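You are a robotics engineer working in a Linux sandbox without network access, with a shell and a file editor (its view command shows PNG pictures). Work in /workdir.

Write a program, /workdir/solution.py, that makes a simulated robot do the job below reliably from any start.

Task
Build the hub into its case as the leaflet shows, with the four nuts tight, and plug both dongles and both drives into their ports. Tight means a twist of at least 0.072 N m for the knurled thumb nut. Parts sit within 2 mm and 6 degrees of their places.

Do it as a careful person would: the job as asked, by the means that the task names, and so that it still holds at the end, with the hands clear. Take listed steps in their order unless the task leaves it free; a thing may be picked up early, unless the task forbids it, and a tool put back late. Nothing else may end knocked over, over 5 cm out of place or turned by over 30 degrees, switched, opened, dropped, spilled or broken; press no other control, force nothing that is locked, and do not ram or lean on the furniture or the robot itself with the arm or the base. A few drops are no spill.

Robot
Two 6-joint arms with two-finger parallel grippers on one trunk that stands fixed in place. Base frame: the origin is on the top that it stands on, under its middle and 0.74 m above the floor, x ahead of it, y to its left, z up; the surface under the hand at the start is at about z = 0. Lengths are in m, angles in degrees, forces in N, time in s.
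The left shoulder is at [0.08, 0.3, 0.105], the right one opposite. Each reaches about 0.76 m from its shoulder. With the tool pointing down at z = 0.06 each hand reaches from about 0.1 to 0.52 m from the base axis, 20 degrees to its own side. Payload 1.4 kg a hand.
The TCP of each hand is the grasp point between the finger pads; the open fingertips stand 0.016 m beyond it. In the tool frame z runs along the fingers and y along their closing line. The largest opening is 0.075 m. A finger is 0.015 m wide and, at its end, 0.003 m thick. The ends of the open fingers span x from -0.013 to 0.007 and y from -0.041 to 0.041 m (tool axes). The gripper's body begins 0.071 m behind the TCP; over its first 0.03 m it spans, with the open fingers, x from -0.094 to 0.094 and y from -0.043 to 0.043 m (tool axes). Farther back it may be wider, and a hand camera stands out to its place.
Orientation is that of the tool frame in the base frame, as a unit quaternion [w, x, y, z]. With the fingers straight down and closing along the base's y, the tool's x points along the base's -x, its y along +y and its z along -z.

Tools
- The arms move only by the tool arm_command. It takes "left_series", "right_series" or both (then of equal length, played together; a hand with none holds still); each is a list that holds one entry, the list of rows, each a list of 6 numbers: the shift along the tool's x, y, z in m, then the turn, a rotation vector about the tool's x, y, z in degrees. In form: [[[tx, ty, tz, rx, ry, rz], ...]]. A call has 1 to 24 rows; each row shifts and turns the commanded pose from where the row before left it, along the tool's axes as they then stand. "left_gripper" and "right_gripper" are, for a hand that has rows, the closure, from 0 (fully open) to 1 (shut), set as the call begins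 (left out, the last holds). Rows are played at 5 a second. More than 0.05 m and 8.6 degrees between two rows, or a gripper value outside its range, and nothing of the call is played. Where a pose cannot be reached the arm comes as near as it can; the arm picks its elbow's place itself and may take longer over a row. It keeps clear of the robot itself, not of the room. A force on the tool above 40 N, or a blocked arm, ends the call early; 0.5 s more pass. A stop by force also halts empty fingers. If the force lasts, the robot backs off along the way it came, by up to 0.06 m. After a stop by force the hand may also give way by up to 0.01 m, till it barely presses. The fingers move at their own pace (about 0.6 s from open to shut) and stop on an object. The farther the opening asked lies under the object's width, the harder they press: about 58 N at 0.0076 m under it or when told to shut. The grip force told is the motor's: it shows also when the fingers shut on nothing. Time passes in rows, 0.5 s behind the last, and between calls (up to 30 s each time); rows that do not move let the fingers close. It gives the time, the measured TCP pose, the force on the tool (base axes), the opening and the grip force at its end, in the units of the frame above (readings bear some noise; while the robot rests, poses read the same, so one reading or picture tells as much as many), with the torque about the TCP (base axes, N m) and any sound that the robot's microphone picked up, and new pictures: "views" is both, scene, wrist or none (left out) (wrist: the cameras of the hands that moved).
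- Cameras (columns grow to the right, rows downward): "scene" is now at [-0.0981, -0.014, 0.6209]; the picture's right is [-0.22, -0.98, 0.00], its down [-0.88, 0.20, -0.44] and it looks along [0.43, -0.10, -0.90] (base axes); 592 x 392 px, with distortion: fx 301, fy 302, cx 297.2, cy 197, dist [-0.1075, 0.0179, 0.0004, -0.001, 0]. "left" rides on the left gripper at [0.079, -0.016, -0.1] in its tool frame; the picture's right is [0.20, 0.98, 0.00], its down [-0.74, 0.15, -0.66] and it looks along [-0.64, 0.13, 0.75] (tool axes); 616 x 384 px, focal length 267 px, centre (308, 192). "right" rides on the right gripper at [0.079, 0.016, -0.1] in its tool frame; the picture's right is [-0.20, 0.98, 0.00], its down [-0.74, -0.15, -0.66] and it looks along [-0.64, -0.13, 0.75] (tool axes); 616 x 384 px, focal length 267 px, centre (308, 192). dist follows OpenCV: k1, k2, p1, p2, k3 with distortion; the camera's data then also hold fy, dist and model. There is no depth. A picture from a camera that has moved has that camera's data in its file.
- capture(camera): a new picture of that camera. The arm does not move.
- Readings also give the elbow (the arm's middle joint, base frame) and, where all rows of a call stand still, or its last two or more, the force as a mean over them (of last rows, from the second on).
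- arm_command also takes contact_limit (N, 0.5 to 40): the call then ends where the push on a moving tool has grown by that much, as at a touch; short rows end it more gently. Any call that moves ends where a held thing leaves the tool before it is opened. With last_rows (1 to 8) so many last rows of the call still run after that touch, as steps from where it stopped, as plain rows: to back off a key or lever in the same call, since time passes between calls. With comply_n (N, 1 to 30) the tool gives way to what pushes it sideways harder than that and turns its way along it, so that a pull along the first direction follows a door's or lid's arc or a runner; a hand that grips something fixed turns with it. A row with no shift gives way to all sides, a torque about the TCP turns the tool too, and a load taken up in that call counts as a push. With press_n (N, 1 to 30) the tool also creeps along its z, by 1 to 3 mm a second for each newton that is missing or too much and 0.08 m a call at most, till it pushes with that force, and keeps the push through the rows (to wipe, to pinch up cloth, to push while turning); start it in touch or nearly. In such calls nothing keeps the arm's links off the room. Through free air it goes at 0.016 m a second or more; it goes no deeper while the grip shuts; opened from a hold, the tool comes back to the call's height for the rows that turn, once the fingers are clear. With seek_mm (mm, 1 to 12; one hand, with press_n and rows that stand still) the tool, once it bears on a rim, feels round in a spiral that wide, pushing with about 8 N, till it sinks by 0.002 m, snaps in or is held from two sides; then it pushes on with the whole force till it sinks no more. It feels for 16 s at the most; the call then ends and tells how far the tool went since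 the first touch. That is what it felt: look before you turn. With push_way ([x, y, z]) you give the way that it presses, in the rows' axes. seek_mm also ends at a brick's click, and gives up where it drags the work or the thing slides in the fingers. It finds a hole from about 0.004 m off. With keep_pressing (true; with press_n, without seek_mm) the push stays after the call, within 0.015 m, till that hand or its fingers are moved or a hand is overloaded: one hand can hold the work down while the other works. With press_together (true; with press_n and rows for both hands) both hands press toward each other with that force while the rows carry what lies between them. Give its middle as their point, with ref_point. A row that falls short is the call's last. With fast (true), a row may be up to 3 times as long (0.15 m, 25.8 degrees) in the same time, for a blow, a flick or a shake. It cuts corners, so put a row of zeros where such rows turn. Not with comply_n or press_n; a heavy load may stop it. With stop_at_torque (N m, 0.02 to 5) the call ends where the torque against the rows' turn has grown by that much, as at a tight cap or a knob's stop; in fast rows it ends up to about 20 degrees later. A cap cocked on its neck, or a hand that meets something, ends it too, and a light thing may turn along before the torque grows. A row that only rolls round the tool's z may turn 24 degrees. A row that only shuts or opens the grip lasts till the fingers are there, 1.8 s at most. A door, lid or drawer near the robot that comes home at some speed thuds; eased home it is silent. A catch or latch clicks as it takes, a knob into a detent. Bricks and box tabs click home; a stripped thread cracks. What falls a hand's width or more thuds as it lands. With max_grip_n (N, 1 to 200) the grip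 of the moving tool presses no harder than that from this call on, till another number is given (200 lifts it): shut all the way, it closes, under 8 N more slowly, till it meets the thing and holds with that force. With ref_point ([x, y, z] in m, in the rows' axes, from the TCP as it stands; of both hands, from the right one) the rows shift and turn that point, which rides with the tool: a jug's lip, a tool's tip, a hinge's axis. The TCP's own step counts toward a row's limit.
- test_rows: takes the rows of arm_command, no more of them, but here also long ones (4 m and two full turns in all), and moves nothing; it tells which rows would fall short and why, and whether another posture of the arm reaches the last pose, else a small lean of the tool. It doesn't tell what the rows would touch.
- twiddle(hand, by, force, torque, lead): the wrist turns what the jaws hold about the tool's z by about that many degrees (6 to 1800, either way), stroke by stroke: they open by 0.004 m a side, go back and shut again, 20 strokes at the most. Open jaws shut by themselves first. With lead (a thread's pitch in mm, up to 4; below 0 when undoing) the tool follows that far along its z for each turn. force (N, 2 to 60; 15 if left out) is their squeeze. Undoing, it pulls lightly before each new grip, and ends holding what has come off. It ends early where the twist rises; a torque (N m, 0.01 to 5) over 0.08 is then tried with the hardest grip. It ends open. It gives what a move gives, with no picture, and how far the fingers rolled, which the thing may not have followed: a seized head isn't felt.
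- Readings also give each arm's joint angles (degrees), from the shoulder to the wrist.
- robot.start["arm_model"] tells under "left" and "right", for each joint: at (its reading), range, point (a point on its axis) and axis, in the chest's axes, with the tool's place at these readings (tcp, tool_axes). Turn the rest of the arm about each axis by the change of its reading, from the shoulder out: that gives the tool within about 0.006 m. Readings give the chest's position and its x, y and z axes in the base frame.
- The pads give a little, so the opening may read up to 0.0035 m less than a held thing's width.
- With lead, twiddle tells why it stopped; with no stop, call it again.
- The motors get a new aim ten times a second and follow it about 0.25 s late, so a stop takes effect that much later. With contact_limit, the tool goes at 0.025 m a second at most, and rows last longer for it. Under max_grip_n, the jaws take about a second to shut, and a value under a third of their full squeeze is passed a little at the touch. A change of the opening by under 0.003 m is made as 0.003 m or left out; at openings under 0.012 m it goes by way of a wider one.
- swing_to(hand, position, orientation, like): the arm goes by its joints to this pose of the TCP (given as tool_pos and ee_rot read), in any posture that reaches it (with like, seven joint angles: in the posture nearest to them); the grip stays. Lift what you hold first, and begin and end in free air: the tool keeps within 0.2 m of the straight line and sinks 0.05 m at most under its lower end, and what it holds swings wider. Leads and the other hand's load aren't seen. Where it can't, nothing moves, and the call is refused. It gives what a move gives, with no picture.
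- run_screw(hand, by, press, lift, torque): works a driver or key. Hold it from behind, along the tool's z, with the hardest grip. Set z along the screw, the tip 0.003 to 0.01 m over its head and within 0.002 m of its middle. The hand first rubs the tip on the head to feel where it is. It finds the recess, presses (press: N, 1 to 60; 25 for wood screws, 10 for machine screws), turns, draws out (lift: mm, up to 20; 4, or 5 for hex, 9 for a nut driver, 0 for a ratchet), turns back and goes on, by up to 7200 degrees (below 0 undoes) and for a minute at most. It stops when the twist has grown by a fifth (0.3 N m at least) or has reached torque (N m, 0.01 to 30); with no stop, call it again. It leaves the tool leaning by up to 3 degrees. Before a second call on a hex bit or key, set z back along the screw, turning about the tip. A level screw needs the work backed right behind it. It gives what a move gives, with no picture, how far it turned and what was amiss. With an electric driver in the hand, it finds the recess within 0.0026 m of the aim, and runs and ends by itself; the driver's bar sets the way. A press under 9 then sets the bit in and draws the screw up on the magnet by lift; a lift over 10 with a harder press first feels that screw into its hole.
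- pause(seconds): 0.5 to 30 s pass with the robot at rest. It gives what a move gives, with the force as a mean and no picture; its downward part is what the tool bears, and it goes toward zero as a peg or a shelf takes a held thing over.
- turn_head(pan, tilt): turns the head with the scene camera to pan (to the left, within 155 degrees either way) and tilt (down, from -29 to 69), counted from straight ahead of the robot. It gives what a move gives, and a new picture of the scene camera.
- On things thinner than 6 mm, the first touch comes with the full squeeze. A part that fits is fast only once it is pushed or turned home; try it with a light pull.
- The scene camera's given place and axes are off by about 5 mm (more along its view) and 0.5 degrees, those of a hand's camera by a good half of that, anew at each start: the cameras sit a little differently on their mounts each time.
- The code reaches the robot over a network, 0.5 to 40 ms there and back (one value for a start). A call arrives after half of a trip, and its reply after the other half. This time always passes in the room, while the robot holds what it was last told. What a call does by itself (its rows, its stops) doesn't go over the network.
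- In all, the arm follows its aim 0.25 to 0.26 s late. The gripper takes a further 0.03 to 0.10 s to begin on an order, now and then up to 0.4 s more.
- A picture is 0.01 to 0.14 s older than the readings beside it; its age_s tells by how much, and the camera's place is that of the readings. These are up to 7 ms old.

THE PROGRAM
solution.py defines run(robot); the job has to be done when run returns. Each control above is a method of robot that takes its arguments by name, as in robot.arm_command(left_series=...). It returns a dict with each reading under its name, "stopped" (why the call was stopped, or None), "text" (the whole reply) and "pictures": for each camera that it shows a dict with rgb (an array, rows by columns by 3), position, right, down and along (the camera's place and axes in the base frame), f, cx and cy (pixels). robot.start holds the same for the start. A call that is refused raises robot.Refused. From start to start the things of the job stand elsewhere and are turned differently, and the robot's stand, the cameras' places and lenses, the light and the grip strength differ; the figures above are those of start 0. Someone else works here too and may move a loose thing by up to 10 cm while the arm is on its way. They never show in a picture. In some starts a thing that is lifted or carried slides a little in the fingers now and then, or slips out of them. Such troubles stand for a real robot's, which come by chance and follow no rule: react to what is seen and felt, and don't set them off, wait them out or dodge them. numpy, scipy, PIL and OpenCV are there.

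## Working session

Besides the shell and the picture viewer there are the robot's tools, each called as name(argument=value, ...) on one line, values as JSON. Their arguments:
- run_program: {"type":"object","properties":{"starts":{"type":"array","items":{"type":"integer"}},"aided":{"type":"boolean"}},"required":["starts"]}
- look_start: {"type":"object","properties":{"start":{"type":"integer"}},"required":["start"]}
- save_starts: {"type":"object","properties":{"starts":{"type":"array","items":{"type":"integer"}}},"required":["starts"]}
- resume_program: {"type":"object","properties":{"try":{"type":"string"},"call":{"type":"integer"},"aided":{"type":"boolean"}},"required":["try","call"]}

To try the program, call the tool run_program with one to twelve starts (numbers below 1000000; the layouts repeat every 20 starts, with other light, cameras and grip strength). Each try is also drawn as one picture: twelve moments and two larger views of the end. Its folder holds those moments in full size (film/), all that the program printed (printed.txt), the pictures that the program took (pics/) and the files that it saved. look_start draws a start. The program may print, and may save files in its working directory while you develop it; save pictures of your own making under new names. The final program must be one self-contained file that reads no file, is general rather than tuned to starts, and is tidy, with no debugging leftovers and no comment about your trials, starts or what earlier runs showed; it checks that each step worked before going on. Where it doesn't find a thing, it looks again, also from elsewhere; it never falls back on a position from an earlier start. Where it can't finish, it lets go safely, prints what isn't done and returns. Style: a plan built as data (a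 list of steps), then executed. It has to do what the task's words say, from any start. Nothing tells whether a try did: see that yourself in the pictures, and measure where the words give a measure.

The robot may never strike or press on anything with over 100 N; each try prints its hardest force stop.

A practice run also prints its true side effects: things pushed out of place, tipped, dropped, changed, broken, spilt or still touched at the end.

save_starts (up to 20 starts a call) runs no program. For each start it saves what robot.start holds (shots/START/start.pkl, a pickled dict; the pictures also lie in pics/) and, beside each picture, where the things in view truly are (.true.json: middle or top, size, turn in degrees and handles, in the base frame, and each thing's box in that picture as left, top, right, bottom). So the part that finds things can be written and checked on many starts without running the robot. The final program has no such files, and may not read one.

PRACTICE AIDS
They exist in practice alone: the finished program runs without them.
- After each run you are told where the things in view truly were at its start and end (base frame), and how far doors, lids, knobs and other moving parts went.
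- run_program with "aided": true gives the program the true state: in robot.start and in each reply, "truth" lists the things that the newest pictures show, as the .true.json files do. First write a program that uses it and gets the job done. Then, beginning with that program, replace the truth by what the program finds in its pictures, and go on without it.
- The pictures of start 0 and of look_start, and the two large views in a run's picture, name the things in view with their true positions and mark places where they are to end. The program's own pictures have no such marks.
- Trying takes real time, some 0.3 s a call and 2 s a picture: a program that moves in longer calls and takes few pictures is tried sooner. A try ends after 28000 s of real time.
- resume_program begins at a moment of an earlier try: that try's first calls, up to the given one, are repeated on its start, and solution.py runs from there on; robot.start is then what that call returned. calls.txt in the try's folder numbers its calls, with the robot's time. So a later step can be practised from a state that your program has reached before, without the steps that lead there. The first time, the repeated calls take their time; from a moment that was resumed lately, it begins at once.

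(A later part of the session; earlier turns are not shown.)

```bash
cd /workdir && cat src/50_bench.py src/60_moves.py
```

```text
# ---------------------------------------------------------------- the bench


class Terrain:
    """The height of what stands on the bench, on a 1 mm grid, with everything widened by a margin."""

    CORNER, SIZE = np.array([-450, -650]), np.array([800, 1300])

    def __init__(self, bodies, margin):
        self.heights = np.zeros(self.SIZE[::-1], np.float32)
        pieces = [apply(body.pose, solid.points) for body in bodies for solid in body.solids]
        for points in sorted(pieces, key=lambda points: points[:, 2].max()):
            outline = cv2.convexHull(np.round(8 * (points[:, :2] - self.CORNER)).astype(np.int32))
            cv2.fillConvexPoly(self.heights, outline, points[:, 2].max(), shift=3)
            cv2.polylines(self.heights, [outline], True, points[:, 2].max(), round(2 * margin), shift=3)
        leaflet = 1.37 * (np.arange(self.SIZE[0]) + self.CORNER[0] - BOARD[0] - 10 + margin)
        np.maximum(self.heights, leaflet.astype(np.float32), out=self.heights)

    def room(self, poses, points):
        """For each pose, how high the lowest of the points stays above what is under it."""
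        if len(poses) > 200:
            return np.concatenate([self.room(some, points) for some in np.array_split(poses, len(poses) // 100)])
        placed = apply(poses, points)
        cells = np.clip(placed[..., :2] - self.CORNER + 0.5, 0, self.SIZE - 1).astype(int)
        return (placed[..., 2] - self.heights[cells[..., 1], cells[..., 0]]).min(-1)


def ground_at(point):
    return np.where(np.all(np.abs(point[..., :2]) < BOARD, axis=-1), MAT, 0.0)


class Bench:
    """What is known of the board, the parts and the arms; it looks, and moves the arms through free air."""

    def __init__(self, robot):
        self.robot = robot
        self.table = Body([box((-2000, 2000), (-2000, 2000), (-9, 0), TABLE, sharp=False)])
        self.board, self.case = make_board(), make_case()
        self.loose = [Part(kind, pose) for kind, pose in STANDS]
        base = self.find_base(robot.start['pictures']['scene'])
        self.arms = [Arm(robot, side, base) for side in ('left', 'right')]

    def find_base(self, picture):
        """Where the robot stands in the world frame, from the green mat in the scene camera's picture."""
        view = View(picture)
        tones = tone(cv2.GaussianBlur(view.rgb, (0, 0), 1))
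        count, labels, stats, _ = cv2.connectedComponentsWithStats(np.uint8((tones[..., 1] < -0.15) & (tones[..., 2] < -0.05)))
        if count < 2:
            raise Trouble('the board is not in view')
        pixels = np.argwhere(labels == 1 + stats[1:, cv2.CC_STAT_AREA].argmax())[:, ::-1]
        middle, sides, angle = cv2.minAreaRect(view.on_level(pixels, MAT)[:, :2].astype(np.float32))
        board = shift(*middle) @ spin(z=(angle + 45) % 90 - 45)
        view.pose = inv(board) @ view.given
        fit = Fit(view, [self.table, self.board, self.case], [self.board, self.case], {view: (5, 5, 8, 0.4, 0.4, 1)}, (6, 4, 3, 2), gap=1)
        if fit.share < 0.25:
            raise Trouble('the board is not in view')
        base = view.pose @ inv(view.given)
        level = spin(z=heading(base[:3, 0]))
        return frame(level[:3, :3], -apply(level, inv(base)[:3, 3]) * (1, 1, 0))

    def bodies(self, arm):
        return [self.table, self.board, self.case] + self.loose + fingers(arm.width) + [arm.load] * bool(arm.load)

    def terrain(self, margin, without=None):
        """The kit, the robot's mast, and room for whatever lies on the table further out."""
        mast = Body([prism(ring(50, count=12), 0, 900, BLACK)], self.arms[0].base)
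        aside = Body([box((-200, 300), (b * near, b * 700), (0, height), TABLE) for b in SIGNS for near, height in ((295, 65), (460, 145))])
        return Terrain([self.board, self.case, mast, aside] + [part for part in self.loose if part is not without], margin)

    def look(self, arm, strained=False):
        """Takes a picture with the hand's camera, and corrects by it where the case is and, unless it is strained, the arm."""
        view, bodies = arm.capture(), self.bodies(arm)
        marks = [self.board, self.case] + [part for part in self.loose if part.kind not in (NUT, LONG, HUB)]
        for slid in (1.5 * strained, 6, 25):
            before = arm.doubt.copy()
            arm.unsettle(slid, strained)
            spread = arm.camera_spread()[0]
            sharp = np.linalg.norm(spread.T * (1, 1, 1, 3, 3, 3)) < 2.5
            self.case.pose = CASE
            fit = Fit(view, bodies, marks, {view: spread, self.case: (0.4, 0.4, 0, 0, 0, 0.7)}, search=() if sharp else (4, 2, 1))
            view.placed = fit.share > 0.4
            if view.placed and not strained:
                arm.learn(fit)
                break
            arm.doubt = before
            if view.placed:
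                break
            fit.undo()
            if len(fit.good) < 250:
                break
        return view

    def travel(self, arm, goal, width=None):
        """Takes the hand up, over all that is in its way, and down to the goal. The other hand makes way."""
        for other in self.arms:
            if other is not arm and not other.parked:
                self.park(other)
        arm.parked = False
        self.fly(arm, goal, width)

    def park(self, arm):
        outward = 20 * np.sign(arm.foot[1] - arm.base[1, 3])
        self.fly(arm, frame(pos=arm.foot * (1, 1, 0)) @ spin(z=outward) @ shift(250, 0, 190) @ attitude(0, 25))
        arm.parked = True

    def fly(self, arm, goal, width=None):
        points = hand_points(max(arm.width, width or 0))
        if arm.load:
            points = np.vstack([points, apply(arm.load.pose, arm.load.kind.points)])
        terrain = self.terrain(8)
        distance = max(np.linalg.norm(arm.miss(goal)) / 20, np.abs(arm.joints_for(goal) - arm.joints).max() / 6)
        poses = arm.between(goal, np.linspace(0, 1, int(distance) + 2))
        for _ in range(2):
            heights = apply(poses, TIP)[:, 2]
            wanted = heights + np.maximum(0, 8 - terrain.room(poses, points))
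            wanted = np.max([wanted, np.r_[wanted[1:], 0], np.r_[0, wanted[:-1]]], 0)
            wanted = np.minimum(np.maximum.accumulate(wanted), np.maximum.accumulate(wanted[::-1])[::-1])
            if wanted.max() > 250:
                raise Trouble('there is no way for the hand')
            poses = arm.eased(shift(z=wanted - heights) @ poses)
        if not arm.follow([poses[0], *poses, poses[-1], goal], width=width):
            raise Trouble(f'the {arm.side} arm did not get through')
        off = twist_of(inv(arm.read) @ arm.command)
        if np.linalg.norm(off[:3]) > 5 or np.linalg.norm(off[3:]) > 1.2:
            arm.restart()

    def viewpoints(self, arm, spots, lowest=75):
        """Poses high over the bench that the arm can take, and how well each shows each of the spots."""
        x, y, z, yaw, tilt, roll = np.random.default_rng(1).uniform((-230, -300, lowest, -180, -40, -20), (170, 300, 135, 180, 20, 20), (4000, 6)).T
        poses = shift(x, y, z) @ attitude(yaw, tilt) @ spin(x=roll) @ frame(pos=-TIP)
        poses = poses[arm.leeway(poses).min(1) > 6]
        poses = poses[self.terrain(25).room(poses, hand_points(0)[::5]) > 25]
        cameras = poses @ arm.mount
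        seen = apply(inv(cameras), spots)
        across, down = np.moveaxis(seen[..., :2] / np.maximum(seen[..., 2:], 1), -1, 0)
        free = (np.abs(across) < 1.05) & (np.abs(down) < 0.65) & (np.abs(across) > 0.8 * down + 0.25)
        distance = np.linalg.norm(seen, axis=-1)
        return poses, free * np.clip((cameras[:, None, 2, 3] / distance - 0.45) / 0.3, 0, 1) * np.clip((380 - distance) / 140, 0, 1)

    def get_bearings(self, arm):
        """Learns the arm's errors from the board's middle, seen from several sides."""
        arm.find_mount()
        poses, worth = self.viewpoints(arm, triple(*grid(np.linspace(-60, 60, 4), np.linspace(-140, 140, 7), 20)), lowest=105)
        worth, joints, placed = worth.mean(1), arm.joints_for(poses), 0
        for _ in range(7):
            best = worth.argmax()
            self.travel(arm, poses[best], width=0)
            placed += self.look(arm).placed
            if placed == 4:
                return
            worth *= np.clip(np.linalg.norm((joints - joints[best]) / (40, 60, 60, 40, 40, 120), axis=1), 0, 1)
        raise Trouble(f'the {arm.side} hand does not find the board')


# ---------------------------------------------------------------- choosing grasps

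TILTS = np.array([-38, -30, -20, -10, -5, 0, 2.5, 5, 7.5, 10, 15, 20, 25, 30, 38])
YAWS = np.arange(0, 360, 15)
GAP = 4.0               # between an open finger and the part


def is_upright(part):
    return lean_of(part.pose) < 20


def lowest(poses, points):
    return apply(poses, points)[..., 2].min(-1)


def rested(kind, poses):
    """The poses into which parts of this kind would settle from these, and by how many degrees they turn for that."""
    rots = poses[:, :3, :3]
    if kind.is_round:
        axes = rots[:, :, 2] * np.where(kind.flips & (rots[:, 2:, 2] < 0), -1, 1)
        leans = np.degrees(np.arccos(np.clip(axes[:, 2], -1, 1)))
        rests = kind.rests[np.abs(leans[:, None] - kind.rests).argmin(1)]
        settled, turns = spin(z=heading(axes) + 90) @ spin(x=rests), np.abs(leans - rests)
    else:
        axes = rots[np.arange(len(rots)), :, np.abs(rots[:, 2]).argmax(1)]
        axes *= np.sign(axes[:, 2:])
        turns = np.degrees(np.arccos(np.clip(axes[:, 2], -1, 1)))
        settled = frame(turn(unit(np.cross(axes, UP)) * turns[:, None]) @ rots)
    return shift(*poses[:, :2, 3].T, ground_at(poses[:, :3, 3]) - lowest(settled, kind.points)) @ settled, turns


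def at_rest(part):
    return rested(part.kind, part.pose[None])[0][0]


def pinches(part):
    """The yaws of the tool at which its level jaws can close on the part, each with the part's width there."""
    if part.kind.is_round and abs(part.pose[2, 2]) > 0.9:
        return [(yaw, part.kind.widths[0]) for yaw in YAWS]
    return [(heading(part.pose[:3, axis]) + 90 * s, width)
            for axis, width in part.kind.widths.items() if abs(part.pose[2, axis]) < 0.2 for s in SIGNS]


def grasps(part, yaws, tilts):
    """The tool's poses for pinching the part."""
    middle, (sine, cosine) = part.pose[:3, 3], (np.sin(np.radians(tilts)), np.cos(np.radians(tilts)))
    depth = min(part.kind.depth if is_upright(part) else 4.5, middle[2] - ground_at(middle) - 0.9)
    return frame(pos=middle) @ attitude(yaws, tilts) @ shift(-3 * sine, 0, (depth - 2.5 * np.abs(sine)) / cosine - TIP[2])


class Move:
    """One way of taking a part: the arm, the tool's pose on the part, the part's width there, and where the part goes."""

    def __init__(self, arm, part, grasp, width, goal, merit):
        self.arm, self.part, self.grasp, self.width, self.goal, self.merit = arm, part, grasp, width, goal, merit


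class Planner:
    """Rates the ways in which the arms can move one part."""

    def __init__(self, bench, part, instead_of=None):
        self.part, self.arms = part, bench.arms
        self.terrains = [bench.terrain(margin, without=instead_of or part) for margin in (0.5, 2, 5)]
        self.picks = []
        for width in sorted({width for _, width in pinches(part)}):
            yaws, tilts = grid([yaw for yaw, across in pinches(part) if across == width], TILTS)
            tools = grasps(part, yaws, tilts)
            for arm in self.arms:
                merits = self.rate(arm, tools, width, 6)
                keep = np.isfinite(merits)
                if keep.any():
                    self.picks.append((arm, width, inv(part.pose) @ tools[keep], tilts[keep], merits[keep]))

    def rate(self, arm, tools, width, approach, care=1.0):
        """How good the tool's poses are for the joints and the fingers; minus infinity where they won't do.

        An arm is the stiffer and the more exact the less it reaches out; `care` tells how much that counts.
        """
        leeway = np.minimum(arm.leeway(tools), arm.leeway(shift(z=approach) @ tools)).min(1)
        reach = np.linalg.norm(tools[:, :2, 3] - arm.foot[:2], axis=1)
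        merits = np.where(leeway > LEEWAY, 0.1 * np.minimum(leeway, 12) - care * (reach / 300) ** 2, -np.inf)
        merits -= 0.002 * np.abs(arm.joints_for(tools)[:, 5])
        points, fits = np.vstack([hand_points(width + 2 * GAP), hand_points(width + 1)[:2 * len(FINGER_POINTS)]]), np.isfinite(merits)
        for terrain, loss in zip(self.terrains, (np.inf, 4, 1.5)):
            fits[fits] = terrain.room(tools[fits], points) > 0.3
            merits[~fits] -= loss
        return merits

    def best(self, options):
        """The best move among options of (arm, width, grasps, goals, merits), or None."""
        moves = [Move(arm, self.part, holds[k], width, goals[k], merits[k])
                 for arm, width, holds, goals, merits in options if len(merits) for k in [merits.argmax()]]
        return max((move for move in moves if np.isfinite(move.merit)), key=lambda move: move.merit, default=None)

    def to_seat(self, seat, approach, liking, clear=0.0):
        """A move straight to the seat. `liking` rates the tool's tilt and its pose there."""
        if not is_upright(self.part):
            return None
        seats, options = seat @ spin(z=YAWS if self.part.kind.is_round else [0]), []
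        for arm, width, holds, tilts, merits in self.picks:
            pick, way = grid(range(len(holds)), range(len(seats)))
            tools = shift(z=clear) @ seats[way] @ holds[pick]
            merits = merits[pick] + liking(arm, tilts[pick], tools)
            options.append((arm, width, holds[pick], seats[way], merits + self.rate(arm, tools, width, approach, 2.5)))
        return self.best(options)

    def to_ground(self, spot):
        """Moves to a free spot, best first. A part that is not upright is turned as near to upright as one move can."""
        moves, kind = [], self.part.kind
        for arm, width, holds, tilts, merits in self.picks:
            period = 180 if kind.is_round else 360
            swing = (np.degrees(np.arctan2(-holds[:, 2, 0], -holds[:, 2, 2])) - tilts + period / 2) % period - period / 2
            wanted = [tilts + np.clip(swing, -90, 90) * (np.abs(holds[:, 2, 1]) < 0.3) * way for way in (1, -1)]
            wanted = np.where((np.abs(swing) > 80) & (np.abs(swing) < 100) & (not kind.is_round), wanted[0],
                              np.where((np.abs(swing) > 80) & (np.abs(wanted[1]) < np.abs(wanted[0])), wanted[1], wanted[0]))
            after = np.clip(wanted, TILTS[0], TILTS[-1])
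            topples = np.abs(wanted - after) > kind.steady
            after = np.where(topples, tilts, after)
            merits = merits + np.where(np.abs(after - tilts) > 15, 10 - 0.1 * np.abs(wanted - after), -0.03 * np.abs(tilts - 10))
            for yaw in YAWS:
                goals = frame(pos=spot) @ frame((attitude(yaw, after) @ inv(holds))[:, :3, :3])
                under = np.minimum(lowest(goals, kind.points), lowest(goals @ holds, FINGER_POINTS))
                goals = shift(z=spot[2] + 0.6 - under) @ goals
                moves.append(self.best([(arm, width, holds, goals, merits + self.rate(arm, goals @ holds, width, 6))]))
        return sorted(filter(None, moves), key=lambda move: -move.merit)
```

```bash
cd /workdir && cat src/70_skills.py src/90_run.py; for f in dev/build.sh dev/resume.sh dev/harness.py dev/x_truthfind.py; do echo "#### $f"; cat $f; done
```

```text
# ---------------------------------------------------------------- handling parts

# How far beside the aim each further peck goes, along the tool's x and y.
PECKS = np.array([(0, 0), (0, 0), (0, 0), (0.9, 0), (-0.9, 0), (0, 0.8), (0, -0.8), (1.7, 0), (-1.7, 0), (0, 0)])
STROKE = 180


def along_axes(pose, spread):
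    """Deviations along and about the axes in which the pose is given, for a Fit of the thing that has this pose."""
    return np.kron(np.eye(2), pose[:3, :3].T) @ np.diag(spread)[:, np.flatnonzero(spread)]


def outward(tools):
    """Merit of tool poses whose camera looks away from the case's middle, and so sees the held part against the mat."""
    return 3 * np.minimum((unit(tools[:, :2, 3] - CASE[:2, 3]) * -tools[:, :2, 0]).sum(1), 0.5)


class Worker(Bench):
    """Takes parts and puts them in their places."""

    def locate(self, arm, view, part, spread=3.0):
        """Corrects where a loose part lies; tells whether it is there."""
        turning = 0 if part.kind.is_round and is_upright(part) else 3 * spread
        fit = Fit(view, self.bodies(arm), [part], {part: along_axes(part.pose, (spread, spread, 0, 0, 0, turning))}, search=(2, 1), spacing=1.5)
        if fit.share < 0.4:
            fit.undo()
        return fit.share >= 0.4

    def check_load(self, arm, view, spread=(0.45, 0.15, 1.1, 0, 1, 0)):
        """Corrects how the part sits in the jaws."""
        part = arm.load
        return Fit(view, self.bodies(arm), [part], {part: along_axes(part.pose, spread)}, search=(1.5, 1), spacing=1.5)

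    def pick(self, move):
        arm, part = move.arm, move.part
        rise = apply(part.pose, part.kind.points)[:, 2].max() - lowest(part.pose @ move.grasp, FINGER_POINTS) + 3
        self.travel(arm, shift(z=rise + 5) @ part.pose @ move.grasp, width=move.width + 2 * GAP)
        view = self.look(arm)
        if not self.locate(arm, view, part):
            raise Trouble(f'the {part.kind.name} is not where it was')
        goal = part.pose @ move.grasp
        arm.approach(shift(z=rise) @ goal, 5 * UP, across=0.7)
        arm.settle(goal)
        before = arm.pose
        arm.grip(move.width - part.kind.squeeze)
        if not move.width - min(part.kind.squeeze - 0.7, 3.5) < arm.width < move.width + 1:
            raise Trouble(f'the jaws did not close on the {part.kind.name}')
        off = twist_of(inv(np.array([before, arm.pose])) @ goal).mean(0)
        say('    closed', before[:3, 3] - goal[:3, 3], arm.pose[:3, 3] - goal[:3, 3])
        self.loose.remove(part)
        part.set_pose(twist(off * (1, 0, 1, 0, 1, 0)) @ inv(move.grasp), held=True)
        arm.load = part
        arm.follow([shift(z=6) @ goal, *arm.eased(shift(z=[16]) @ goal)], pace=4)
        self.check_load(arm, self.look(arm))

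    def let_go(self, arm, width):
        """Opens the jaws and rises clear of the part."""
        part, arm.load = arm.load, None
        part.set_pose(arm.pose @ part.pose, held=False)
        arm.grip(width + 2 * GAP - 1)
        return part

    def put_down(self, move):
        arm = move.arm
        self.travel(arm, arm.eased(shift(z=[10]) @ move.goal @ move.grasp)[0])
        self.check_load(arm, self.look(arm))
        goal = move.goal @ move.grasp
        under = min(lowest(goal @ arm.load.pose, arm.load.kind.points), lowest(goal, FINGER_POINTS))
        goal = shift(z=MAT + 0.5 - under) @ goal
        arm.follow([goal] * 2, pace=2.5)
        part = self.let_go(arm, move.width)
        part.pose = at_rest(part)
        self.loose.append(part)
        arm.follow(arm.eased(shift(z=[6, 18]) @ arm.pose), pace=6)

    def free_spots(self, part):
        reach = np.linalg.norm(part.kind.points, axis=1).max() + 15
        spots = triple(*grid(np.arange(-130, 131, 20), np.arange(-200, 201, 20), MAT))
        spots = spots[np.all(np.abs(spots[:, :2]) < BOARD - reach, axis=1)]
        spots = spots[self.terrain(reach, without=part).room(frame(pos=spots), np.zeros((1, 3))) > -1]
        return spots[np.argsort(np.max([np.linalg.norm(spots - arm.foot, axis=1) for arm in self.arms], 0))]

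    def stopover(self, part, to_seat):
        """A move to a free spot, from which the part can go on to its seat or at least lies better."""
        planner = Planner(self, part)
        for spot in self.free_spots(part)[:40:3]:
            for move in planner.to_ground(spot)[:6]:
                rested = Part(part.kind, move.goal)
                rested.pose = at_rest(rested)
                if not is_upright(rested) or to_seat(Planner(self, rested, instead_of=part)):
                    return move
        raise Trouble(f'no hand can take the {part.kind.name}')

    def fetch(self, kind, to_seat):
        """Takes a part of this kind in a grasp that suits its seat."""
        for _ in range(5):
            parts = self.find(kind)
            moves = list(filter(None, (to_seat(Planner(self, part)) for part in parts)))
            if moves:
                move = max(moves, key=lambda move: move.merit)
                self.pick(move)
                return move
            move = self.stopover(parts[0], to_seat)
            self.pick(move)
            self.put_down(move)
        raise Trouble(f'the {kind.name} does not come to lie so that it can be taken')

    def aim(self, move, rise):
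        """The tool's pose that holds the part that high over its seat."""
        return shift(z=rise) @ self.case.pose @ inv(CASE) @ move.goal @ inv(move.part.pose)

    def slip_on(self, move, rise, depth):
        """Brings the part over the posts and pecks with it till it sinks on them."""
        arm, part = move.arm, move.part
        self.travel(arm, arm.eased(self.aim(move, [rise + 9]))[0])
        for offset in PECKS:
            arm.follow([self.aim(move, rise + 5)], pace=3)
            self.check_load(arm, self.look(arm))
            aside = frame(pos=arm.pose[:3, :2] @ offset * (1, 1, 0))
            arm.approach(aside @ self.aim(move, rise + 3), 5 * UP)
            arm.follow([aside @ self.aim(move, rise - depth)] * 2, pace=1.5)
            miss = arm.miss(self.aim(move, rise))
            say('   peck', offset, miss, arm.force)
            if miss[2] > min(5.5, rise - 2) > 2 and np.hypot(*miss[:2]) < 2.5:
                return
            if part.kind.is_round and miss[2] < 5:
                view = self.look(arm, strained=True)
                tool = view.pose @ inv(arm.mount)
                self.check_load(arm, view, (0.7, 0.15, 0.3, 0, 1, 0))
                off = self.aim(move, rise - 0.3)[:3, 3] - tool[:3, 3]
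                say('   blocked, sunk', off)
                if part.kind is NUT and off[2] > 0.8:
                    return
                part.pose = inv(tool) @ shift(z=off[2]) @ tool @ part.pose
                self.check_load(arm, view, (1.5, 0.15, 0.35, 0, 2, 0))
        raise Trouble(f'the {part.kind.name} does not go onto the posts')

    def stack(self, kind, seat):
        """Slips a spacer or a plate over the posts and down to its seat."""
        rise = POST_TIP - seat[2, 3] + kind.bottom
        move = self.fetch(kind, lambda planner: planner.to_seat(CASE @ seat, rise + 4, lambda arm, tilts, tools: kind.is_round * outward(tools) - 0.08 * np.abs(tilts - 12), clear=1.2))
        arm = move.arm
        self.slip_on(move, rise, min(9, rise + 2))
        arm.follow([self.aim(move, -0.5)] * 2, pace=3)
        say('down', arm.miss(self.aim(move, 0)), arm.force); self.look(arm, True)
        part = self.let_go(arm, move.width)
        arm.follow([*arm.eased(shift(z=[rise, rise + 8]) @ arm.pose)], pace=6)
        part.pose = self.case.pose @ seat
        self.case.solids = self.case.solids + [solid.moved(seat) for solid in kind.solids]
        self.look(arm)

    def screw(self, kind, seat):
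        """Sets a nut on its post and turns it down, stroke by stroke, till the twist rises."""
        rise = POST_TIP - seat[2, 3] + kind.bottom
        move = self.fetch(kind, lambda planner: planner.to_seat(
            CASE @ seat, rise + 2, lambda arm, tilts, tools: -np.abs(tilts) - 0.05 * np.abs(arm.joints_for(tools)[:, 5] - 100)))
        arm = move.arm
        self.slip_on(move, rise, 6)
        angles = np.linspace(0, -STROKE, 24)
        hold, height = inv(move.part.pose), rise - 2
        for stroke in range(12):
            post = self.case.pose @ inv(CASE) @ move.goal
            turned = arm.follow(post @ shift(z=height - 2) @ spin(z=angles) @ hold, stop_at_torque=0.15)
            say('stroke', turned, arm.miss(post @ shift(z=height) @ spin(z=angles[-1]) @ hold), arm.force, REC.log[-1][2][arm.side + '_wrist_torque'], arm.joints[5])
            if not turned: self.look(arm, True)
            arm.load = None
            arm.grip(move.width + 2 * GAP)
            if not turned:
                break
            hold, height = move.grasp, 0
            arm.trim = np.zeros(3)
            arm.follow(post @ spin(z=angles[::-1]) @ hold)
            self.look(arm)
            goal = self.case.pose @ inv(CASE) @ move.goal @ hold
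            arm.settle(goal)
            say('regrip', arm.miss(goal), [(t['centre'], t['yaw'], t['tilt']) for t in REC.log[-2][2].get('truth') or [] if ('nut' in t['name'] and np.linalg.norm(1000 * np.array(t['centre']) - arm.read[:3, 3]) < 30) or 'bottom' in t['name']])
            arm.grip(move.width - kind.squeeze)
        arm.follow(arm.eased(shift(z=[6, 16]) @ arm.pose), pace=6)
        self.case.solids = self.case.solids + [solid.moved(seat) for solid in kind.solids]
        self.look(arm)


# ---------------------------------------------------------------- the job

# Each step: the skill, the part, and its seat in the frame of the case bottom's top face.
PLAN = ([('stack', SHORT, shift(x, y, 4)) for x, y in POSTS]
        + [('stack', HUB, shift(z=8.8))]
        + [('stack', LONG, shift(x, y, 15.6)) for x, y in POSTS]
        + [('stack', COVER, shift(z=23.1))]
        + [('screw', NUT, shift(x, y, 29.1)) for x, y in POSTS])


def run(robot):
    worker = Worker(robot)
    for arm in worker.arms:
        worker.get_bearings(arm)
    for skill, kind, seat in PLAN:
        getattr(worker, skill)(kind, seat)
#### dev/build.sh
#!/bin/bash
# dev/build.sh [final | extra dev files ...]
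cd /workdir
if [ "$1" = final ]; then cat src/*.py > solution.py; else cat src/*.py dev/harness.py "$@" > solution.py; fi
python -m py_compile solution.py && wc -l solution.py
#### dev/resume.sh
#!/bin/bash
# resume.sh run start step [stop] [extra files]: builds a program that goes on from that checkpoint, prints the call
cd /workdir; f=$(ls runs/$(printf %03d $1)_start$2/state_$3_*.bin | head -1); call=$(basename $f .bin | cut -d_ -f3)
echo "RESUME = ($3, $call, '$(base64 -w0 $f)'); STOP = ${4:-None}" > /tmp/resume.py
dev/build.sh "${@:5}" /tmp/resume.py; echo "try $(basename $(dirname $f)) call $call"
#### dev/harness.py


# ================================================================ development harness
import pickle as _pk, io as _io, base64 as _b64, zlib as _zl, time as _time, traceback as _tb
np.set_printoptions(precision=2, suppress=True, linewidth=200)
_G = globals()
_NAMES = ['Solid', 'Body', 'Part', 'Kind', 'Arm', 'Chain', 'Bench', 'Worker', 'View', 'Move', 'SHORT', 'LONG', 'NUT', 'HUB', 'COVER', 'DONGLE', 'RED_DRIVE', 'BLUE_DRIVE']
def _table():
    t = {n: _G[n] for n in _NAMES}
    for n in _NAMES[10:]: t[n + '.s'] = _G[n].solids
    for s in SIGNS: t['F%d' % s] = FINGERS[s]
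    return t
def dumps(obj):
    ids = {id(v): k for k, v in _table().items()}
    class P(_pk.Pickler):
        def persistent_id(s, o):
            if type(o).__name__ in ('Rec', 'Fake'): return 'robot'
            return ids.get(id(o))
    f = _io.BytesIO(); P(f).dump(obj); return _zl.compress(f.getvalue())
def loads(data, robot=None):
    t = dict(_table(), robot=robot)
    class U(_pk.Unpickler):
        def persistent_load(s, k): return t[k]
    return U(_io.BytesIO(_zl.decompress(data))).load()
class Rec:
    def __init__(s, robot):
        s._r = robot; s.start = robot.start; s.Refused = robot.Refused
        s.log = [('start', {}, s._slim(robot.start))]; s.notes = []; s.lines = []; s.base = 0
    def _slim(s, r):
        d = dict(r); d['pictures'] = {k: {a: b for a, b in p.items() if a != 'rgb'} for k, p in r.get('pictures', {}).items()}
        return d
    def __getattr__(s, name):
        f = getattr(s._r, name)
        def g(**k):
            r = f(**k); s.log.append((name, k, s._slim(r)))
            odd = [f'{key}: {r[key]}' for key in r if not key.startswith(('left_', 'right_', 'chest', 'head', 'left joints', 'right joints')) and key not in ('text', 'pictures', 'truth', 'clock', 'stopped', 'taken')]
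            if odd or r.get('stopped'): say('   !', name, r.get('stopped'), odd)
            return r
        return g
    def save(s):
        _pk.dump((s.log, s.notes), open('rec.pkl', 'wb')); open('log.txt', 'w').write('\n'.join(s.lines) + '\n')
REC = None
def say(*a):
    if REC is not None: REC.lines.append(f'[{REC.base + len(REC.log) - 1}] ' + ' '.join(str(round(float(x), 2)) if isinstance(x, (float, np.floating)) else str(x) for x in a))
def wrap(cls, name, before=None, after=None):
    if not hasattr(cls, name): return
    f = getattr(cls, name)
    def g(self, *a, **k):
        if REC is None: return f(self, *a, **k)
        if before: before(self, *a, **k)
        try: r = f(self, *a, **k)
        except Trouble as e:
            if not getattr(e, 'told', 0): say('  TROUBLE in', name, ':', e); e.told = 1
            raise
        if after: after(self, r, *a, **k)
        return r
    setattr(cls, name, g)
LAST = {}
def _fit_done(self, r, view, bodies, wanted, free, *a, **k):
    LAST['fit'] = self
wrap(Fit, '__init__', after=_fit_done)
def _moved(fit):
    return ' '.join(str(twist_of(inv(p) @ t.pose)) for t, p in fit.poses.items())
def snap(self, arm, view, tag):
    last = max(i for i, e in enumerate(REC.log) if arm.side in e[2]['pictures'])
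    REC.notes.append(dict(tag=tag, call=last, side=arm.side, pose=view.pose, mount=view.mount, state=dumps(self)))
def _looked(self, view, arm, *a, **k):
    f = LAST['fit']; say('    look', arm.side, 'note', len(REC.notes), 'placed' if view.placed else 'NOT PLACED', 'share', f.share, 'n', len(f.good), _moved(f)); snap(self, arm, view, 'look')
wrap(Bench, 'look', after=_looked)
def _located(self, r, arm, view, part, *a, **k):
    f = LAST['fit']; say('    locate', part.kind.name, 'note', len(REC.notes), r, 'share', f.share, 'n', len(f.good), part.pose[:3, 3], _moved(f)); snap(self, arm, view, 'locate')
wrap(Worker, 'locate', after=_located)
def _loaded(self, r, arm, view, *a, **k):
    f = LAST['fit']; say('    load', 'note', len(REC.notes), 'share', f.share, 'n', len(f.good), arm.load and arm.load.pose[:3, 3], _moved(f)); snap(self, arm, view, 'load')
wrap(Worker, 'check_load', after=_loaded)
def _yt(T): return np.array([heading(-T[:3, 0]), np.degrees(np.arctan2(-T[2, 0], -T[2, 2]))])
wrap(Worker, 'pick', before=lambda s, m: say('  pick', m.part.kind.name, m.arm.side, m.part.pose[:3, 3], 'lean', lean_of(m.part.pose), 'yaw,tilt', _yt(m.part.pose @ m.grasp), '->', m.goal[:3, 3], _yt(m.goal @ m.grasp), 'merit', m.merit))
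wrap(Arm, 'approach', after=lambda s, r, goal, *a, **k: say('    approached', s.miss(goal), 'trim', s.trim))
wrap(Arm, 'grip', after=lambda s, r, w, *a, **k: say('    grip', w, s.width, REC.log[-1][2][s.side + '_finger_force']))
wrap(Arm, 'find_mount', after=lambda s, r: say('  mount', s.side, s.mount[:3, 3], LAST['fit'].share))
wrap(Bench, 'get_bearings', after=lambda s, r, arm: say('  errors', arm.errors[:24]))
for _n in ('fly', 'put_down', 'stack', 'screw', 'plug_in', 'fetch', 'stopover', 'find'): wrap(Worker, _n)
RESUME = None
def checkpoint(worker, index):
    say('CHECKPOINT', index); open(f'state_{index}_{REC.base + len(REC.log) - 1}.bin', 'wb').write(dumps(worker))
def dev_run(robot):
    if RESUME:
        first, REC.base, data = RESUME; worker = loads(_b64.b64decode(data), robot)
    else:
        first = 0; worker = Worker(robot)
        for arm in worker.arms: worker.get_bearings(arm)
    for index, (skill, kind, seat) in list(enumerate(PLAN))[first:STOP]:
        checkpoint(worker, index); say('STEP', index, skill, kind.name, seat[:3, 3])
        getattr(worker, skill)(kind, seat)
    checkpoint(worker, index + 1)
STOP = None
def run(robot):
    global REC
    REC = Rec(robot); t = _time.process_time()
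    try: dev_run(REC)
    except Trouble as e: say('ENDED', e)
    except Exception: say(_tb.format_exc()[-900:])
    say('cpu', _time.process_time() - t); REC.save(); print('\n'.join(REC.lines[-2:])[-500:])
#### dev/x_truthfind.py
def _find(self, kind):
    if not any(p.kind is kind for p in self.loose):
        for arm in self.arms:
            s = 1 if arm.side == 'left' else -1
            spots = triple(*grid(np.arange(-220, 160, 20), s * np.arange(-20, 290, 20), 10)); poses, worth = self.viewpoints(arm, spots); unseen = np.ones(len(spots))
            for _ in range(5):
                b = (worth @ unseen).argmax(); unseen *= 1 - 0.95 * worth[b]; self.travel(arm, poses[b], width=0); self.look(arm)
        seen = {}; B = None
        for e in REC.log[::-1]:
            for t in e[2].get('truth') or []:
                if 'board' in t['name']: B = 1000 * np.array(t['centre']) * (1, 1, 0)
        for e in REC.log[-60:]:
            for t in e[2].get('truth') or []:
                k = {'knurled thumb nut': NUT, 'long spacer': LONG}.get(t['name'])
                if k: seen[tuple(np.round(1000 * np.array(t['centre'][:2]) / 4))] = (k, t)
        for k, t in seen.values():
            c = 1000 * np.array(t['centre']) - B
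            if any(np.linalg.norm(p.pose[:3, 3] - c) < 5 for p in self.loose): continue
            say('truth', t, c)
            p = Part(k, frame(pos=c) @ spin(z=t['yaw']) @ spin(x=t['tilt'])); p.pose = at_rest(p); self.loose.append(p)
    return sorted([p for p in self.loose if p.kind is kind], key=lambda p: not is_upright(p))
Worker.find = _find
```

```bash
cd /workdir && for f in dev/x_survey.py dev/lib.py dev/fake.py dev/v.py dev/calls.py dev/held.py dev/crops.py dev/rec.py dev/sheet.py; do echo "#### $f"; cat $f; done
```

```text
#### dev/x_survey.py
def dev_run(robot):
    self = Worker(robot)
    for arm in self.arms: self.get_bearings(arm)
    for arm in self.arms[::-1]:
        s = 1 if arm.side == 'left' else -1
        spots = triple(*grid(np.arange(-220, 170, 20), s * np.arange(-20, 290, 20), 10)); poses, worth = self.viewpoints(arm, spots); unseen = np.ones(len(spots))
        for _ in range(7):
            b = (worth @ unseen).argmax(); unseen *= 1 - 0.8 * worth[b]; self.travel(arm, poses[b], width=0); self.look(arm)
        say('unseen', (unseen > 0.5).mean())
    seen = {}
    B = [1000*np.array(t['centre'])*(1,1,0) for t in robot.start['truth'] if 'board' in t['name']][0]
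    for e in REC.log:
        for t in e[2].get('truth') or []:
            if t['name'] in ('knurled thumb nut', 'long spacer'): seen[tuple(np.round(1000 * np.array(t['centre'][:2]) / 6))] = t
    for t in seen.values():
        c = 1000 * np.array(t['centre']) - B
        yaws, tilts = grid(np.arange(0, 360, 30), [0, 10, 20])
        poses = shift(*(c + (0, 0, 24))) @ attitude(yaws, tilts) @ frame(pos=-TIP)
        arm = min(self.arms, key=lambda a: np.linalg.norm(a.foot - c))
        ok = np.minimum(arm.leeway(poses).min(1), 10) + 20 * np.minimum(self.terrain(8).room(poses, hand_points(20)) - 6, 0) - 0.01 * np.abs(arm.joints_for(poses)[:, 5]) - 0.05 * np.abs(tilts - 10)
        if ok.max() > 0 and (t['tilt'] > 10 or c[2] < 9):
            self.travel(arm, poses[ok.argmax()], width=20); self.look(arm)
    say('things', len(seen))
#### dev/lib.py
import glob, pickle, sys, json, time
sys.path.insert(0,'/workdir/dev')
for _f in sorted(glob.glob('/workdir/src/*.py')): exec(compile(open(_f).read(), _f, 'exec'))
from sheet import sheet
np.set_printoptions(precision=2, suppress=True, linewidth=200)
def overlay(view,bodies,wanted=None,scale=3,crop=None,gap=0.4):
    im=cv2.resize(np.clip(view.rgb,0,255).astype(np.uint8),None,fx=scale,fy=scale,interpolation=cv2.INTER_CUBIC)
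    if bodies:
        line=view.outline(bodies,bodies if wanted is None else wanted,spacing=2.0,gap=gap)
        sp,n,_=view.place(bodies,line)
        for p in sp:
            x,y=np.round((p+0.5)*scale-0.5).astype(int); im[y:y+1+(scale>2),x:x+1+(scale>2)]=(255,0,255)
    if crop is not None: im=im[max(0,int(crop[1]*scale)):max(1,int(crop[3]*scale)),max(0,int(crop[0]*scale)):max(1,int(crop[2]*scale))]
    return im if im.size else np.zeros((4,4,3),np.uint8)
def zoom(view,point,half,scale,bodies=None,**k):
    c=np.round(view.pixels(apply(inv(view.pose),point))).astype(int)
    hx,hy=(half,half) if np.isscalar(half) else half
    return overlay(view,bodies,scale=scale,crop=(c[0]-hx,c[1]-hy,c[0]+hx,c[1]+hy),**k)
def rundir(run,start=None):
    if isinstance(run,str): return run if run.startswith('/') else '/workdir/runs/'+run
    return sorted(glob.glob(f'/workdir/runs/{run:03d}_start{"*" if start is None else start}'))[0]
def load(run,start=None):
    d=rundir(run,start)
    log,notes=pickle.load(open(d+'/rec.pkl','rb'))
    files={c:sorted(glob.glob(f'{d}/pics/*_{c}.png'),key=lambda f:int(f.split('/')[-1].split('_')[0])) for c in ('left','right','scene')}
    for c in files:
        have=[e[2]['pictures'][c] for e in log if c in e[2]['pictures']]
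        for p,f in zip(have[::-1],files[c][::-1]): p['file']=f
    return log,notes
def pic(p): return dict(p,rgb=cv2.imread(p['file'])[:,:,::-1].copy())
#### dev/fake.py
exec(open('/workdir/dev/lib.py').read()); exec(open('/workdir/dev/harness.py').read())
class Fake: pass
def bench(s):
    r=Fake(); r.start=pickle.load(open(f'/workdir/shots/{s}/start.pkl','rb')); return Worker(r)
#### dev/v.py
"""v.py run start half scale cols note[:n|p] ...   zoomed overlays round the fingertips (n: no overlay)"""
exec(open('/workdir/dev/fake.py').read())
def note_view(log,n):
    w=loads(n['state']); arm=[a for a in w.arms if a.side==n['side']][0]
    v=View(pic(log[n['call']][2]['pictures'][n['side']]),n['pose'],n['mount']); return w,arm,v
if __name__=='__main__':
    log,notes=load(int(sys.argv[1]),int(sys.argv[2])); half,scale,cols=int(sys.argv[3]),float(sys.argv[4]),int(sys.argv[5]); ims=[]
    for a in sys.argv[6:]:
        n=notes[int(a.rstrip('n'))]; w,arm,v=note_view(log,n); B=None if a.endswith('n') else w.bodies(arm)
        ims.append(zoom(v,apply(v.pose@inv(v.mount),TIP+(0,0,6)),half,scale,B) if half else overlay(v,B,scale=scale))
    sheet(ims,cols,'/tmp/s.png',labels=sys.argv[6:])
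#### dev/calls.py
exec(open('/workdir/dev/lib.py').read())
log,notes=load(int(sys.argv[1]),int(sys.argv[2]))
for i in range(int(sys.argv[3]),min(len(log),int(sys.argv[4])+1)):
    n,a,r=log[i]; side='left' if 'left_series' in a or a.get('hand')=='left' else 'right'
    if n=='capture': print(i,n,[(t['name'][:8],t['centre'],t['tilt']) for t in r.get('truth') or [] if len(sys.argv)>5 and sys.argv[5] in t['name']]); continue
    rows=np.array(a.get(side+'_series',[[np.zeros(6)]])[0]); 
    print(i,n[:3],side[0],len(rows),rows.sum(0)*(1e3,1e3,1e3,1,1,1),{k:v for k,v in a.items() if 'series' not in k},1000*np.array(r[side+'_tool_pos']),r[side+'_wrist_force'],r[side+'_grip_width'],r[side+'_finger_force'],r['clock'],r['stopped'] or '')
#### dev/held.py
"""held.py run start: believed against true pose of the load at each check"""
exec(open('/workdir/dev/v.py').read().split("if __name__")[0])
log,notes=load(int(sys.argv[1]),int(sys.argv[2]))
B=[1000*np.array(t['centre'])*(1,1,0) for t in log[0][2]['truth'] if 'board' in t['name']][0]
for k,n in enumerate(notes):
    if n['tag']!='load': continue
    w=loads(n['state']); arm=[a for a in w.arms if a.side==n['side']][0]
    if not arm.load: continue
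    P=n['pose']@inv(n['mount'])@arm.load.pose
    T=log[n['call']][2].get('truth') or []
    t=min(T,key=lambda t:np.linalg.norm(1000*np.array(t['centre'])-B-P[:3,3]) if 'centre' in t else 1e9)
    print(k,n['call'],arm.load.kind.name,t['name'],'true-believed',1000*np.array(t['centre'])-B-P[:3,3],'tilt',t['tilt'],round(float(lean_of(P)),1))
#### dev/crops.py
"""crops.py name cols run:start ... closest view of each odd-lying thing"""
exec(open('/workdir/dev/v.py').read().split("if __name__")[0])
def things(log):
    B=[1000*np.array(t['centre'])*(1,1,0) for t in log[0][2]['truth'] if 'board' in t['name']][0]; seen={}
    for e in log:
        for t in e[2].get('truth') or []:
            if t['name'] in ('knurled thumb nut','long spacer'):
                c=1000*np.array(t['centre'])-B
                if not any(np.linalg.norm(c-o['c'])<4 for o in seen.values()): seen[len(seen)]=dict(t,c=c)
    return list(seen.values())
if __name__=='__main__':
    ims=[];labels=[]
    for a in sys.argv[3:]:
        log,notes=load(*map(int,a.split(':')))
        for t in things(log):
            if sys.argv[1] not in t['name'] or (t['tilt']<10 and t['c'][2]>9): continue
            d=[(np.linalg.norm(n['pose'][:3,3]-t['c']),k) for k,n in enumerate(notes) for p in [apply(inv(n['pose']),t['c'])] if abs(p[0]/p[2])<1.05 and abs(p[1]/p[2])<0.6 and p[2]>0]
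            for dist,k in sorted(d)[:2]:
                w,arm,v=note_view(log,notes[k]); h=int(3000/dist); ims.append(zoom(v,t['c'],h,75/h)); labels.append(f"{a} {t['tilt']} {t['c'][:2].astype(int)}")
    sheet(ims,int(sys.argv[2]),'/tmp/s.png',labels=labels)
#### dev/rec.py
import pickle as _pk
class Rec:
    """Development only: records every call."""
    def __init__(s, robot):
        s._r = robot; s.start = robot.start; s.Refused = robot.Refused
        s.log = [('start', {}, s._slim(robot.start))]; s.notes = []
    def _slim(s, r):
        d = dict(r); d['pictures'] = {k: {a: b for a, b in p.items() if a != 'rgb'} for k, p in r.get('pictures', {}).items()}
        return d
    def __getattr__(s, name):
        f = getattr(s._r, name)
        def g(**k):
            r = f(**k); s.log.append((name, k, s._slim(r))); return r
        return g
    def save(s): _pk.dump((s.log, s.notes), open('rec.pkl', 'wb'))
#### dev/sheet.py
import sys,pickle,numpy as np,cv2
def sheet(ims,cols,out,scale=1.0,rot=True,labels=None):
    T=[]
    for i,im in enumerate(ims):
        im=np.ascontiguousarray(im[::-1,::-1] if rot else im)
        if scale!=1: im=cv2.resize(im,None,fx=scale,fy=scale,interpolation=cv2.INTER_CUBIC if scale>1 else cv2.INTER_AREA)
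        if labels is not None: cv2.putText(im,str(labels[i]),(3,14),0,0.45,(255,0,255),1)
        T.append(im)
    h=max(t.shape[0] for t in T); w=max(t.shape[1] for t in T)
    W=np.zeros((h*((len(T)+cols-1)//cols),w*cols,3),np.uint8)
    for i,t in enumerate(T): W[(i//cols)*h:(i//cols)*h+t.shape[0],(i%cols)*w:(i%cols)*w+t.shape[1]]=t
    cv2.imwrite(out,W[:,:,::-1])
```

View /workdir/start0/pics/000_scene.png

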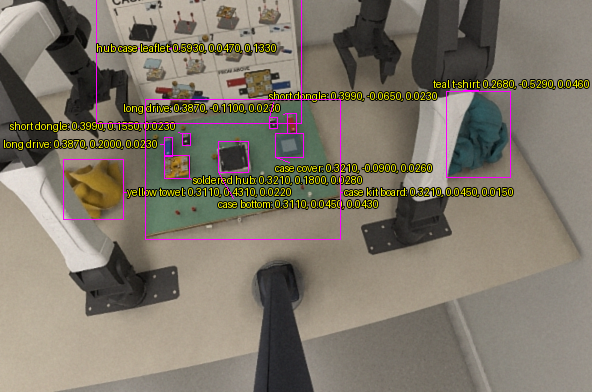

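```bash
cd /workdir && grep -v "look\|approached" runs/017_start7/log.txt | cut -c1-200 | head -50; ls runs/017_start7 runs/016_start7; grep -v "look\|approached\|load" runs/016_start7/log.txt | cut -c1-260 | head -40
```

```text
[317] CHECKPOINT 10
[317] STEP 10 screw nut [-23.4 -23.4  29.1]
[317]   pick nut left [ 80.   212.    14.75] lean 0.0 yaw,tilt [-15.   0.] -> [-33.4 -23.4  60.6] [60.  0.] merit -6.73
[320]     locate nut note 1 True share 0.91 n 54 [ 79.61 211.78  14.75] [-0.39 -0.22  0.    0.    0.    0.  ]
[323]     grip 8 10.9 25.2
[323]     closed [ 0.23 -0.36 -0.58] [ 0.12 -0.51 -1.08]
[325]     load note 3 share 0.55 n 50 [ 0.13 -0.04 11.17] [ 0.17 -0.09  1.2  -0.01 -0.04  0.  ]
[328]     load note 5 share 0.59 n 51 [ 0.2  -0.08 11.16] [-0.08 -0.02  0.01 -0.01 -0.05 -0.  ]
[333]    peck [0. 0.] [0.42 0.36 0.67] [-0.49 -0.8   4.7 ]
[334]     load note 7 share 0.71 n 52 [ 0.3  -0.11 11.14] [-0.11 -0.    0.02  0.04  0.14  0.  ]
[334]    blocked, sunk [ 0.33  0.75 -0.26]
[334]     load note 8 share 0.64 n 50 [ 0.21 -0.1  11.32] [ 0.09 -0.02  0.08 -0.1  -0.39 -0.  ]
[336]     load note 10 share 0.76 n 52 [ 0.27 -0.12 11.13] [-0.06  0.    0.19  0.06  0.23 -0.  ]
[341]    peck [0. 0.] [-0.2   1.67  0.45] [ 2.42 -2.58  3.2 ]
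[342]     load note 12 share 0.64 n 52 [ 0.38 -0.13 11.1 ] [-0.1   0.02  0.03 -0.01 -0.03 -0.  ]
[342]    blocked, sunk [ 0.33  0.71 -0.32]
[342]     load note 13 share 0.65 n 51 [ 0.2  -0.12 11.34] [ 0.16 -0.03  0.08 -0.03 -0.13 -0.  ]
[344]     load note 15 share 0.67 n 52 [ 0.3  -0.13 11.18] [-0.1   0.01  0.17  0.    0.02  0.  ]
[346]    peck [0. 0.] [-0.35  0.36  0.59] [ 4.03 -3.57  4.6 ]
[347]     load note 17 share 0.56 n 52 [ 0.39 -0.14 11.14] [-0.09  0.01  0.04 -0.01 -0.05 -0.  ]
[347]    blocked, sunk [ 0.26  0.7  -0.29]
[347]     load note 18 share 0.59 n 53 [ 0.23 -0.13 11.33] [ 0.15 -0.03  0.09 -0.06 -0.21 -0.  ]
[349]     load note 20 share 0.7 n 51 [ 0.37 -0.13 11.16] [-0.14  0.04  0.18 -0.01 -0.03  0.  ]
[352]    peck [0.9 0. ] [0.47 1.54 0.56] [ 3.42 -2.98  2.8 ]
[353]     load note 22 share 0.58 n 50 [ 0.42 -0.15 11.12] [-0.05 -0.01  0.04 -0.02 -0.06  0.  ]
[353]    blocked, sunk [ 0.25  0.76 -0.33]
[353]     load note 23 share 0.59 n 53 [ 0.25 -0.13 11.34] [ 0.16 -0.03  0.1  -0.1  -0.36 -0.  ]
[355]     load note 25 share 0.64 n 52 [ 0.39 -0.11 11.13] [-0.12  0.05  0.21 -0.   -0.   -0.  ]
[360]    peck [-0.9  0. ] [-0.03  0.72  0.55] [ 4.94 -5.46  3.5 ]
[361]     load note 27 share 0.6 n 49 [ 0.51 -0.12 11.11] [-0.12  0.03  0.03 -0.02 -0.08 -0.  ]
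[361]    blocked, sunk [ 0.23  0.69 -0.4 ]
[361]     load note 28 share 0.64 n 53 [ 0.28 -0.1  11.41] [ 0.22 -0.04  0.09 -0.09 -0.33 -0.  ]
[363]     load note 30 share 0.7 n 53 [ 0.34 -0.1  11.31] [-0.07  0.01  0.1   0.02  0.08  0.  ]
[367]    peck [0.  0.8] [0.1  1.23 0.53] [ 3.94 -5.27  2.7 ]
[368]     load note 32 share 0.63 n 51 [ 0.46 -0.11 11.28] [-0.11  0.02  0.04 -0.01 -0.04 -0.  ]
[368]    blocked, sunk [ 0.27  0.54 -0.23]
[368]     load note 33 share 0.65 n 52 [ 0.33 -0.11 11.43] [ 0.11 -0.03  0.08 -0.05 -0.19 -0.  ]
[370]     load note 35 share 0.72 n 51 [ 0.41 -0.1  11.42] [-0.07  0.03  0.02  0.07  0.25  0.  ]
[375]    peck [ 0.  -0.8] [ 0.22 -0.25  0.46] [ 4.12 -2.47  2.9 ]
[376]     load note 37 share 0.61 n 51 [ 0.45 -0.12 11.39] [-0.05 -0.01  0.03  0.01  0.03 -0.  ]
[376]    blocked, sunk [ 0.12  0.83 -0.09]
[376]     load note 38 share 0.6 n 52 [ 0.41 -0.14 11.42] [ 0.03 -0.03  0.06 -0.05 -0.2  -0.  ]
[378]     load note 40 share 0.73 n 49 [ 0.5  -0.15 11.28] [-0.08  0.02  0.14  0.03  0.13  0.  ]
[383]    peck [1.7 0. ] [ 1.06  2.55 -0.37] [ 2.72 -2.18  4.2 ]
[384]     load note 42 share 0.56 n 47 [ 0.66 -0.16 11.26] [-0.15  0.02  0.02 -0.   -0.01 -0.  ]
[384]    blocked, sunk [ 1.58  2.61 -1.13]
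[384]     load note 43 share 0.56 n 51 [-0.16 -0.17 12.31] [ 0.76 -0.22  0.07  0.    0.   -0.  ]
[386]     load note 45 share 0.56 n 49 [-0.07 -0.15 12.05] [-0.07  0.05  0.26  0.02  0.06 -0.  ]
[391]    peck [-1.7  0. ] [-1.4  -2.35  0.32] [ 6.75 -6.45  5.1 ]
[392]     load note 47 share 0.64 n 53 [ 0.03 -0.1  11.98] [-0.08  0.07  0.07  0.01  0.03 -0.  ]
runs/016_start7:
calls.txt
film
film.png
log.txt
pics
printed.txt
rec.pkl
solution.py
state_10_317.bin
state_11_341.bin

runs/017_start7:
calls.txt
film
film.png
log.txt
pics
printed.txt
rec.pkl
solution.py
state_10_317.bin
[317] CHECKPOINT 10
[317] STEP 10 screw nut [-23.4 -23.4  29.1]
[317]   pick nut right [65.   47.   14.75] lean 0.0 yaw,tilt [-75.   0.] -> [-33.4 -23.4  60.6] [45.  0.] merit -7.21
[319]     locate nut note 1 True share 0.9 n 48 [65.02 47.26 14.75] [0.02 0.26 0.   0.   0.   0.  ]
[325]     grip 8 10.7 27.4
[325]     closed [-0.38  0.71 -1.7 ] [-0.    1.08  1.29]
[335]    peck [0. 0.] [0.06 0.09 1.62] [1.18 2.91 4.2 ]
[336]    blocked, sunk [0.31 0.18 1.17]
[337] joints [44.4  37.26 65.81 76.49 89.8  -3.39]
[338]    ! twiddle the arm has no room for the strokes ['fingers rolled: 71.0', 'strokes: 5']
[338] twiddled [-0.62  2.2   0.3 ] [-1.1  -0.01  0.3 ] 11.1 117.41
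[341] CHECKPOINT 11
[341] STEP 11 screw nut [-23.4  23.4  29.1]
[341]   pick nut left [ 80.   212.    14.75] lean 0.0 yaw,tilt [-15.   0.] -> [-33.4  23.4  60.6] [-45.   0.] merit -5.78
[344]     locate nut note 11 True share 0.95 n 52 [ 79.47 211.71  14.75] [-0.53 -0.29  0.    0.    0.    0.  ]
[347]     grip 8 10.9 26.8
[347]     closed [-0.96  0.69  0.1 ] [-0.58  0.65 -0.21]
[355]    peck [0. 0.] [-0.45  0.47  6.7 ] [ 1.31 -0.89  0.  ]
[359]    peck [0. 0.] [0.02 0.18 7.12] [ 1.41 -1.59  0.2 ]
[366]    peck [0. 0.] [ 0.01 -0.05  6.81] [ 0.41 -1.    0.6 ]
[370]    peck [0.9 0. ] [ 0.81 -1.37  7.  ] [ 0.51 -1.7   1.1 ]
[377]    peck [-0.9  0. ] [-0.42 -0.24  6.91] [ 1.41 -1.49  0.3 ]
[383]    peck [0.  0.8] [ 0.48 -1.54  7.29] [ 1.11 -0.69 -0.2 ]
[390]    peck [ 0.  -0.8] [0.96 1.4  6.15] [ 0.51 -0.9   0.9 ]
[395]    peck [1.7 0. ] [ 1.17 -1.34  6.67] [ 1.31 -0.99  0.4 ]
[402]    peck [-1.7  0. ] [-0.94  0.5   7.83] [ 1.5  -0.49  0.7 ]
[407]    peck [0. 0.] [ 0.45 -0.9   7.27] [ 2.51 -1.68  0.8 ]
[407]   TROUBLE in screw : the nut does not go onto the posts
[407] ENDED the nut does not go onto the posts
[407] cpu 5.18
```

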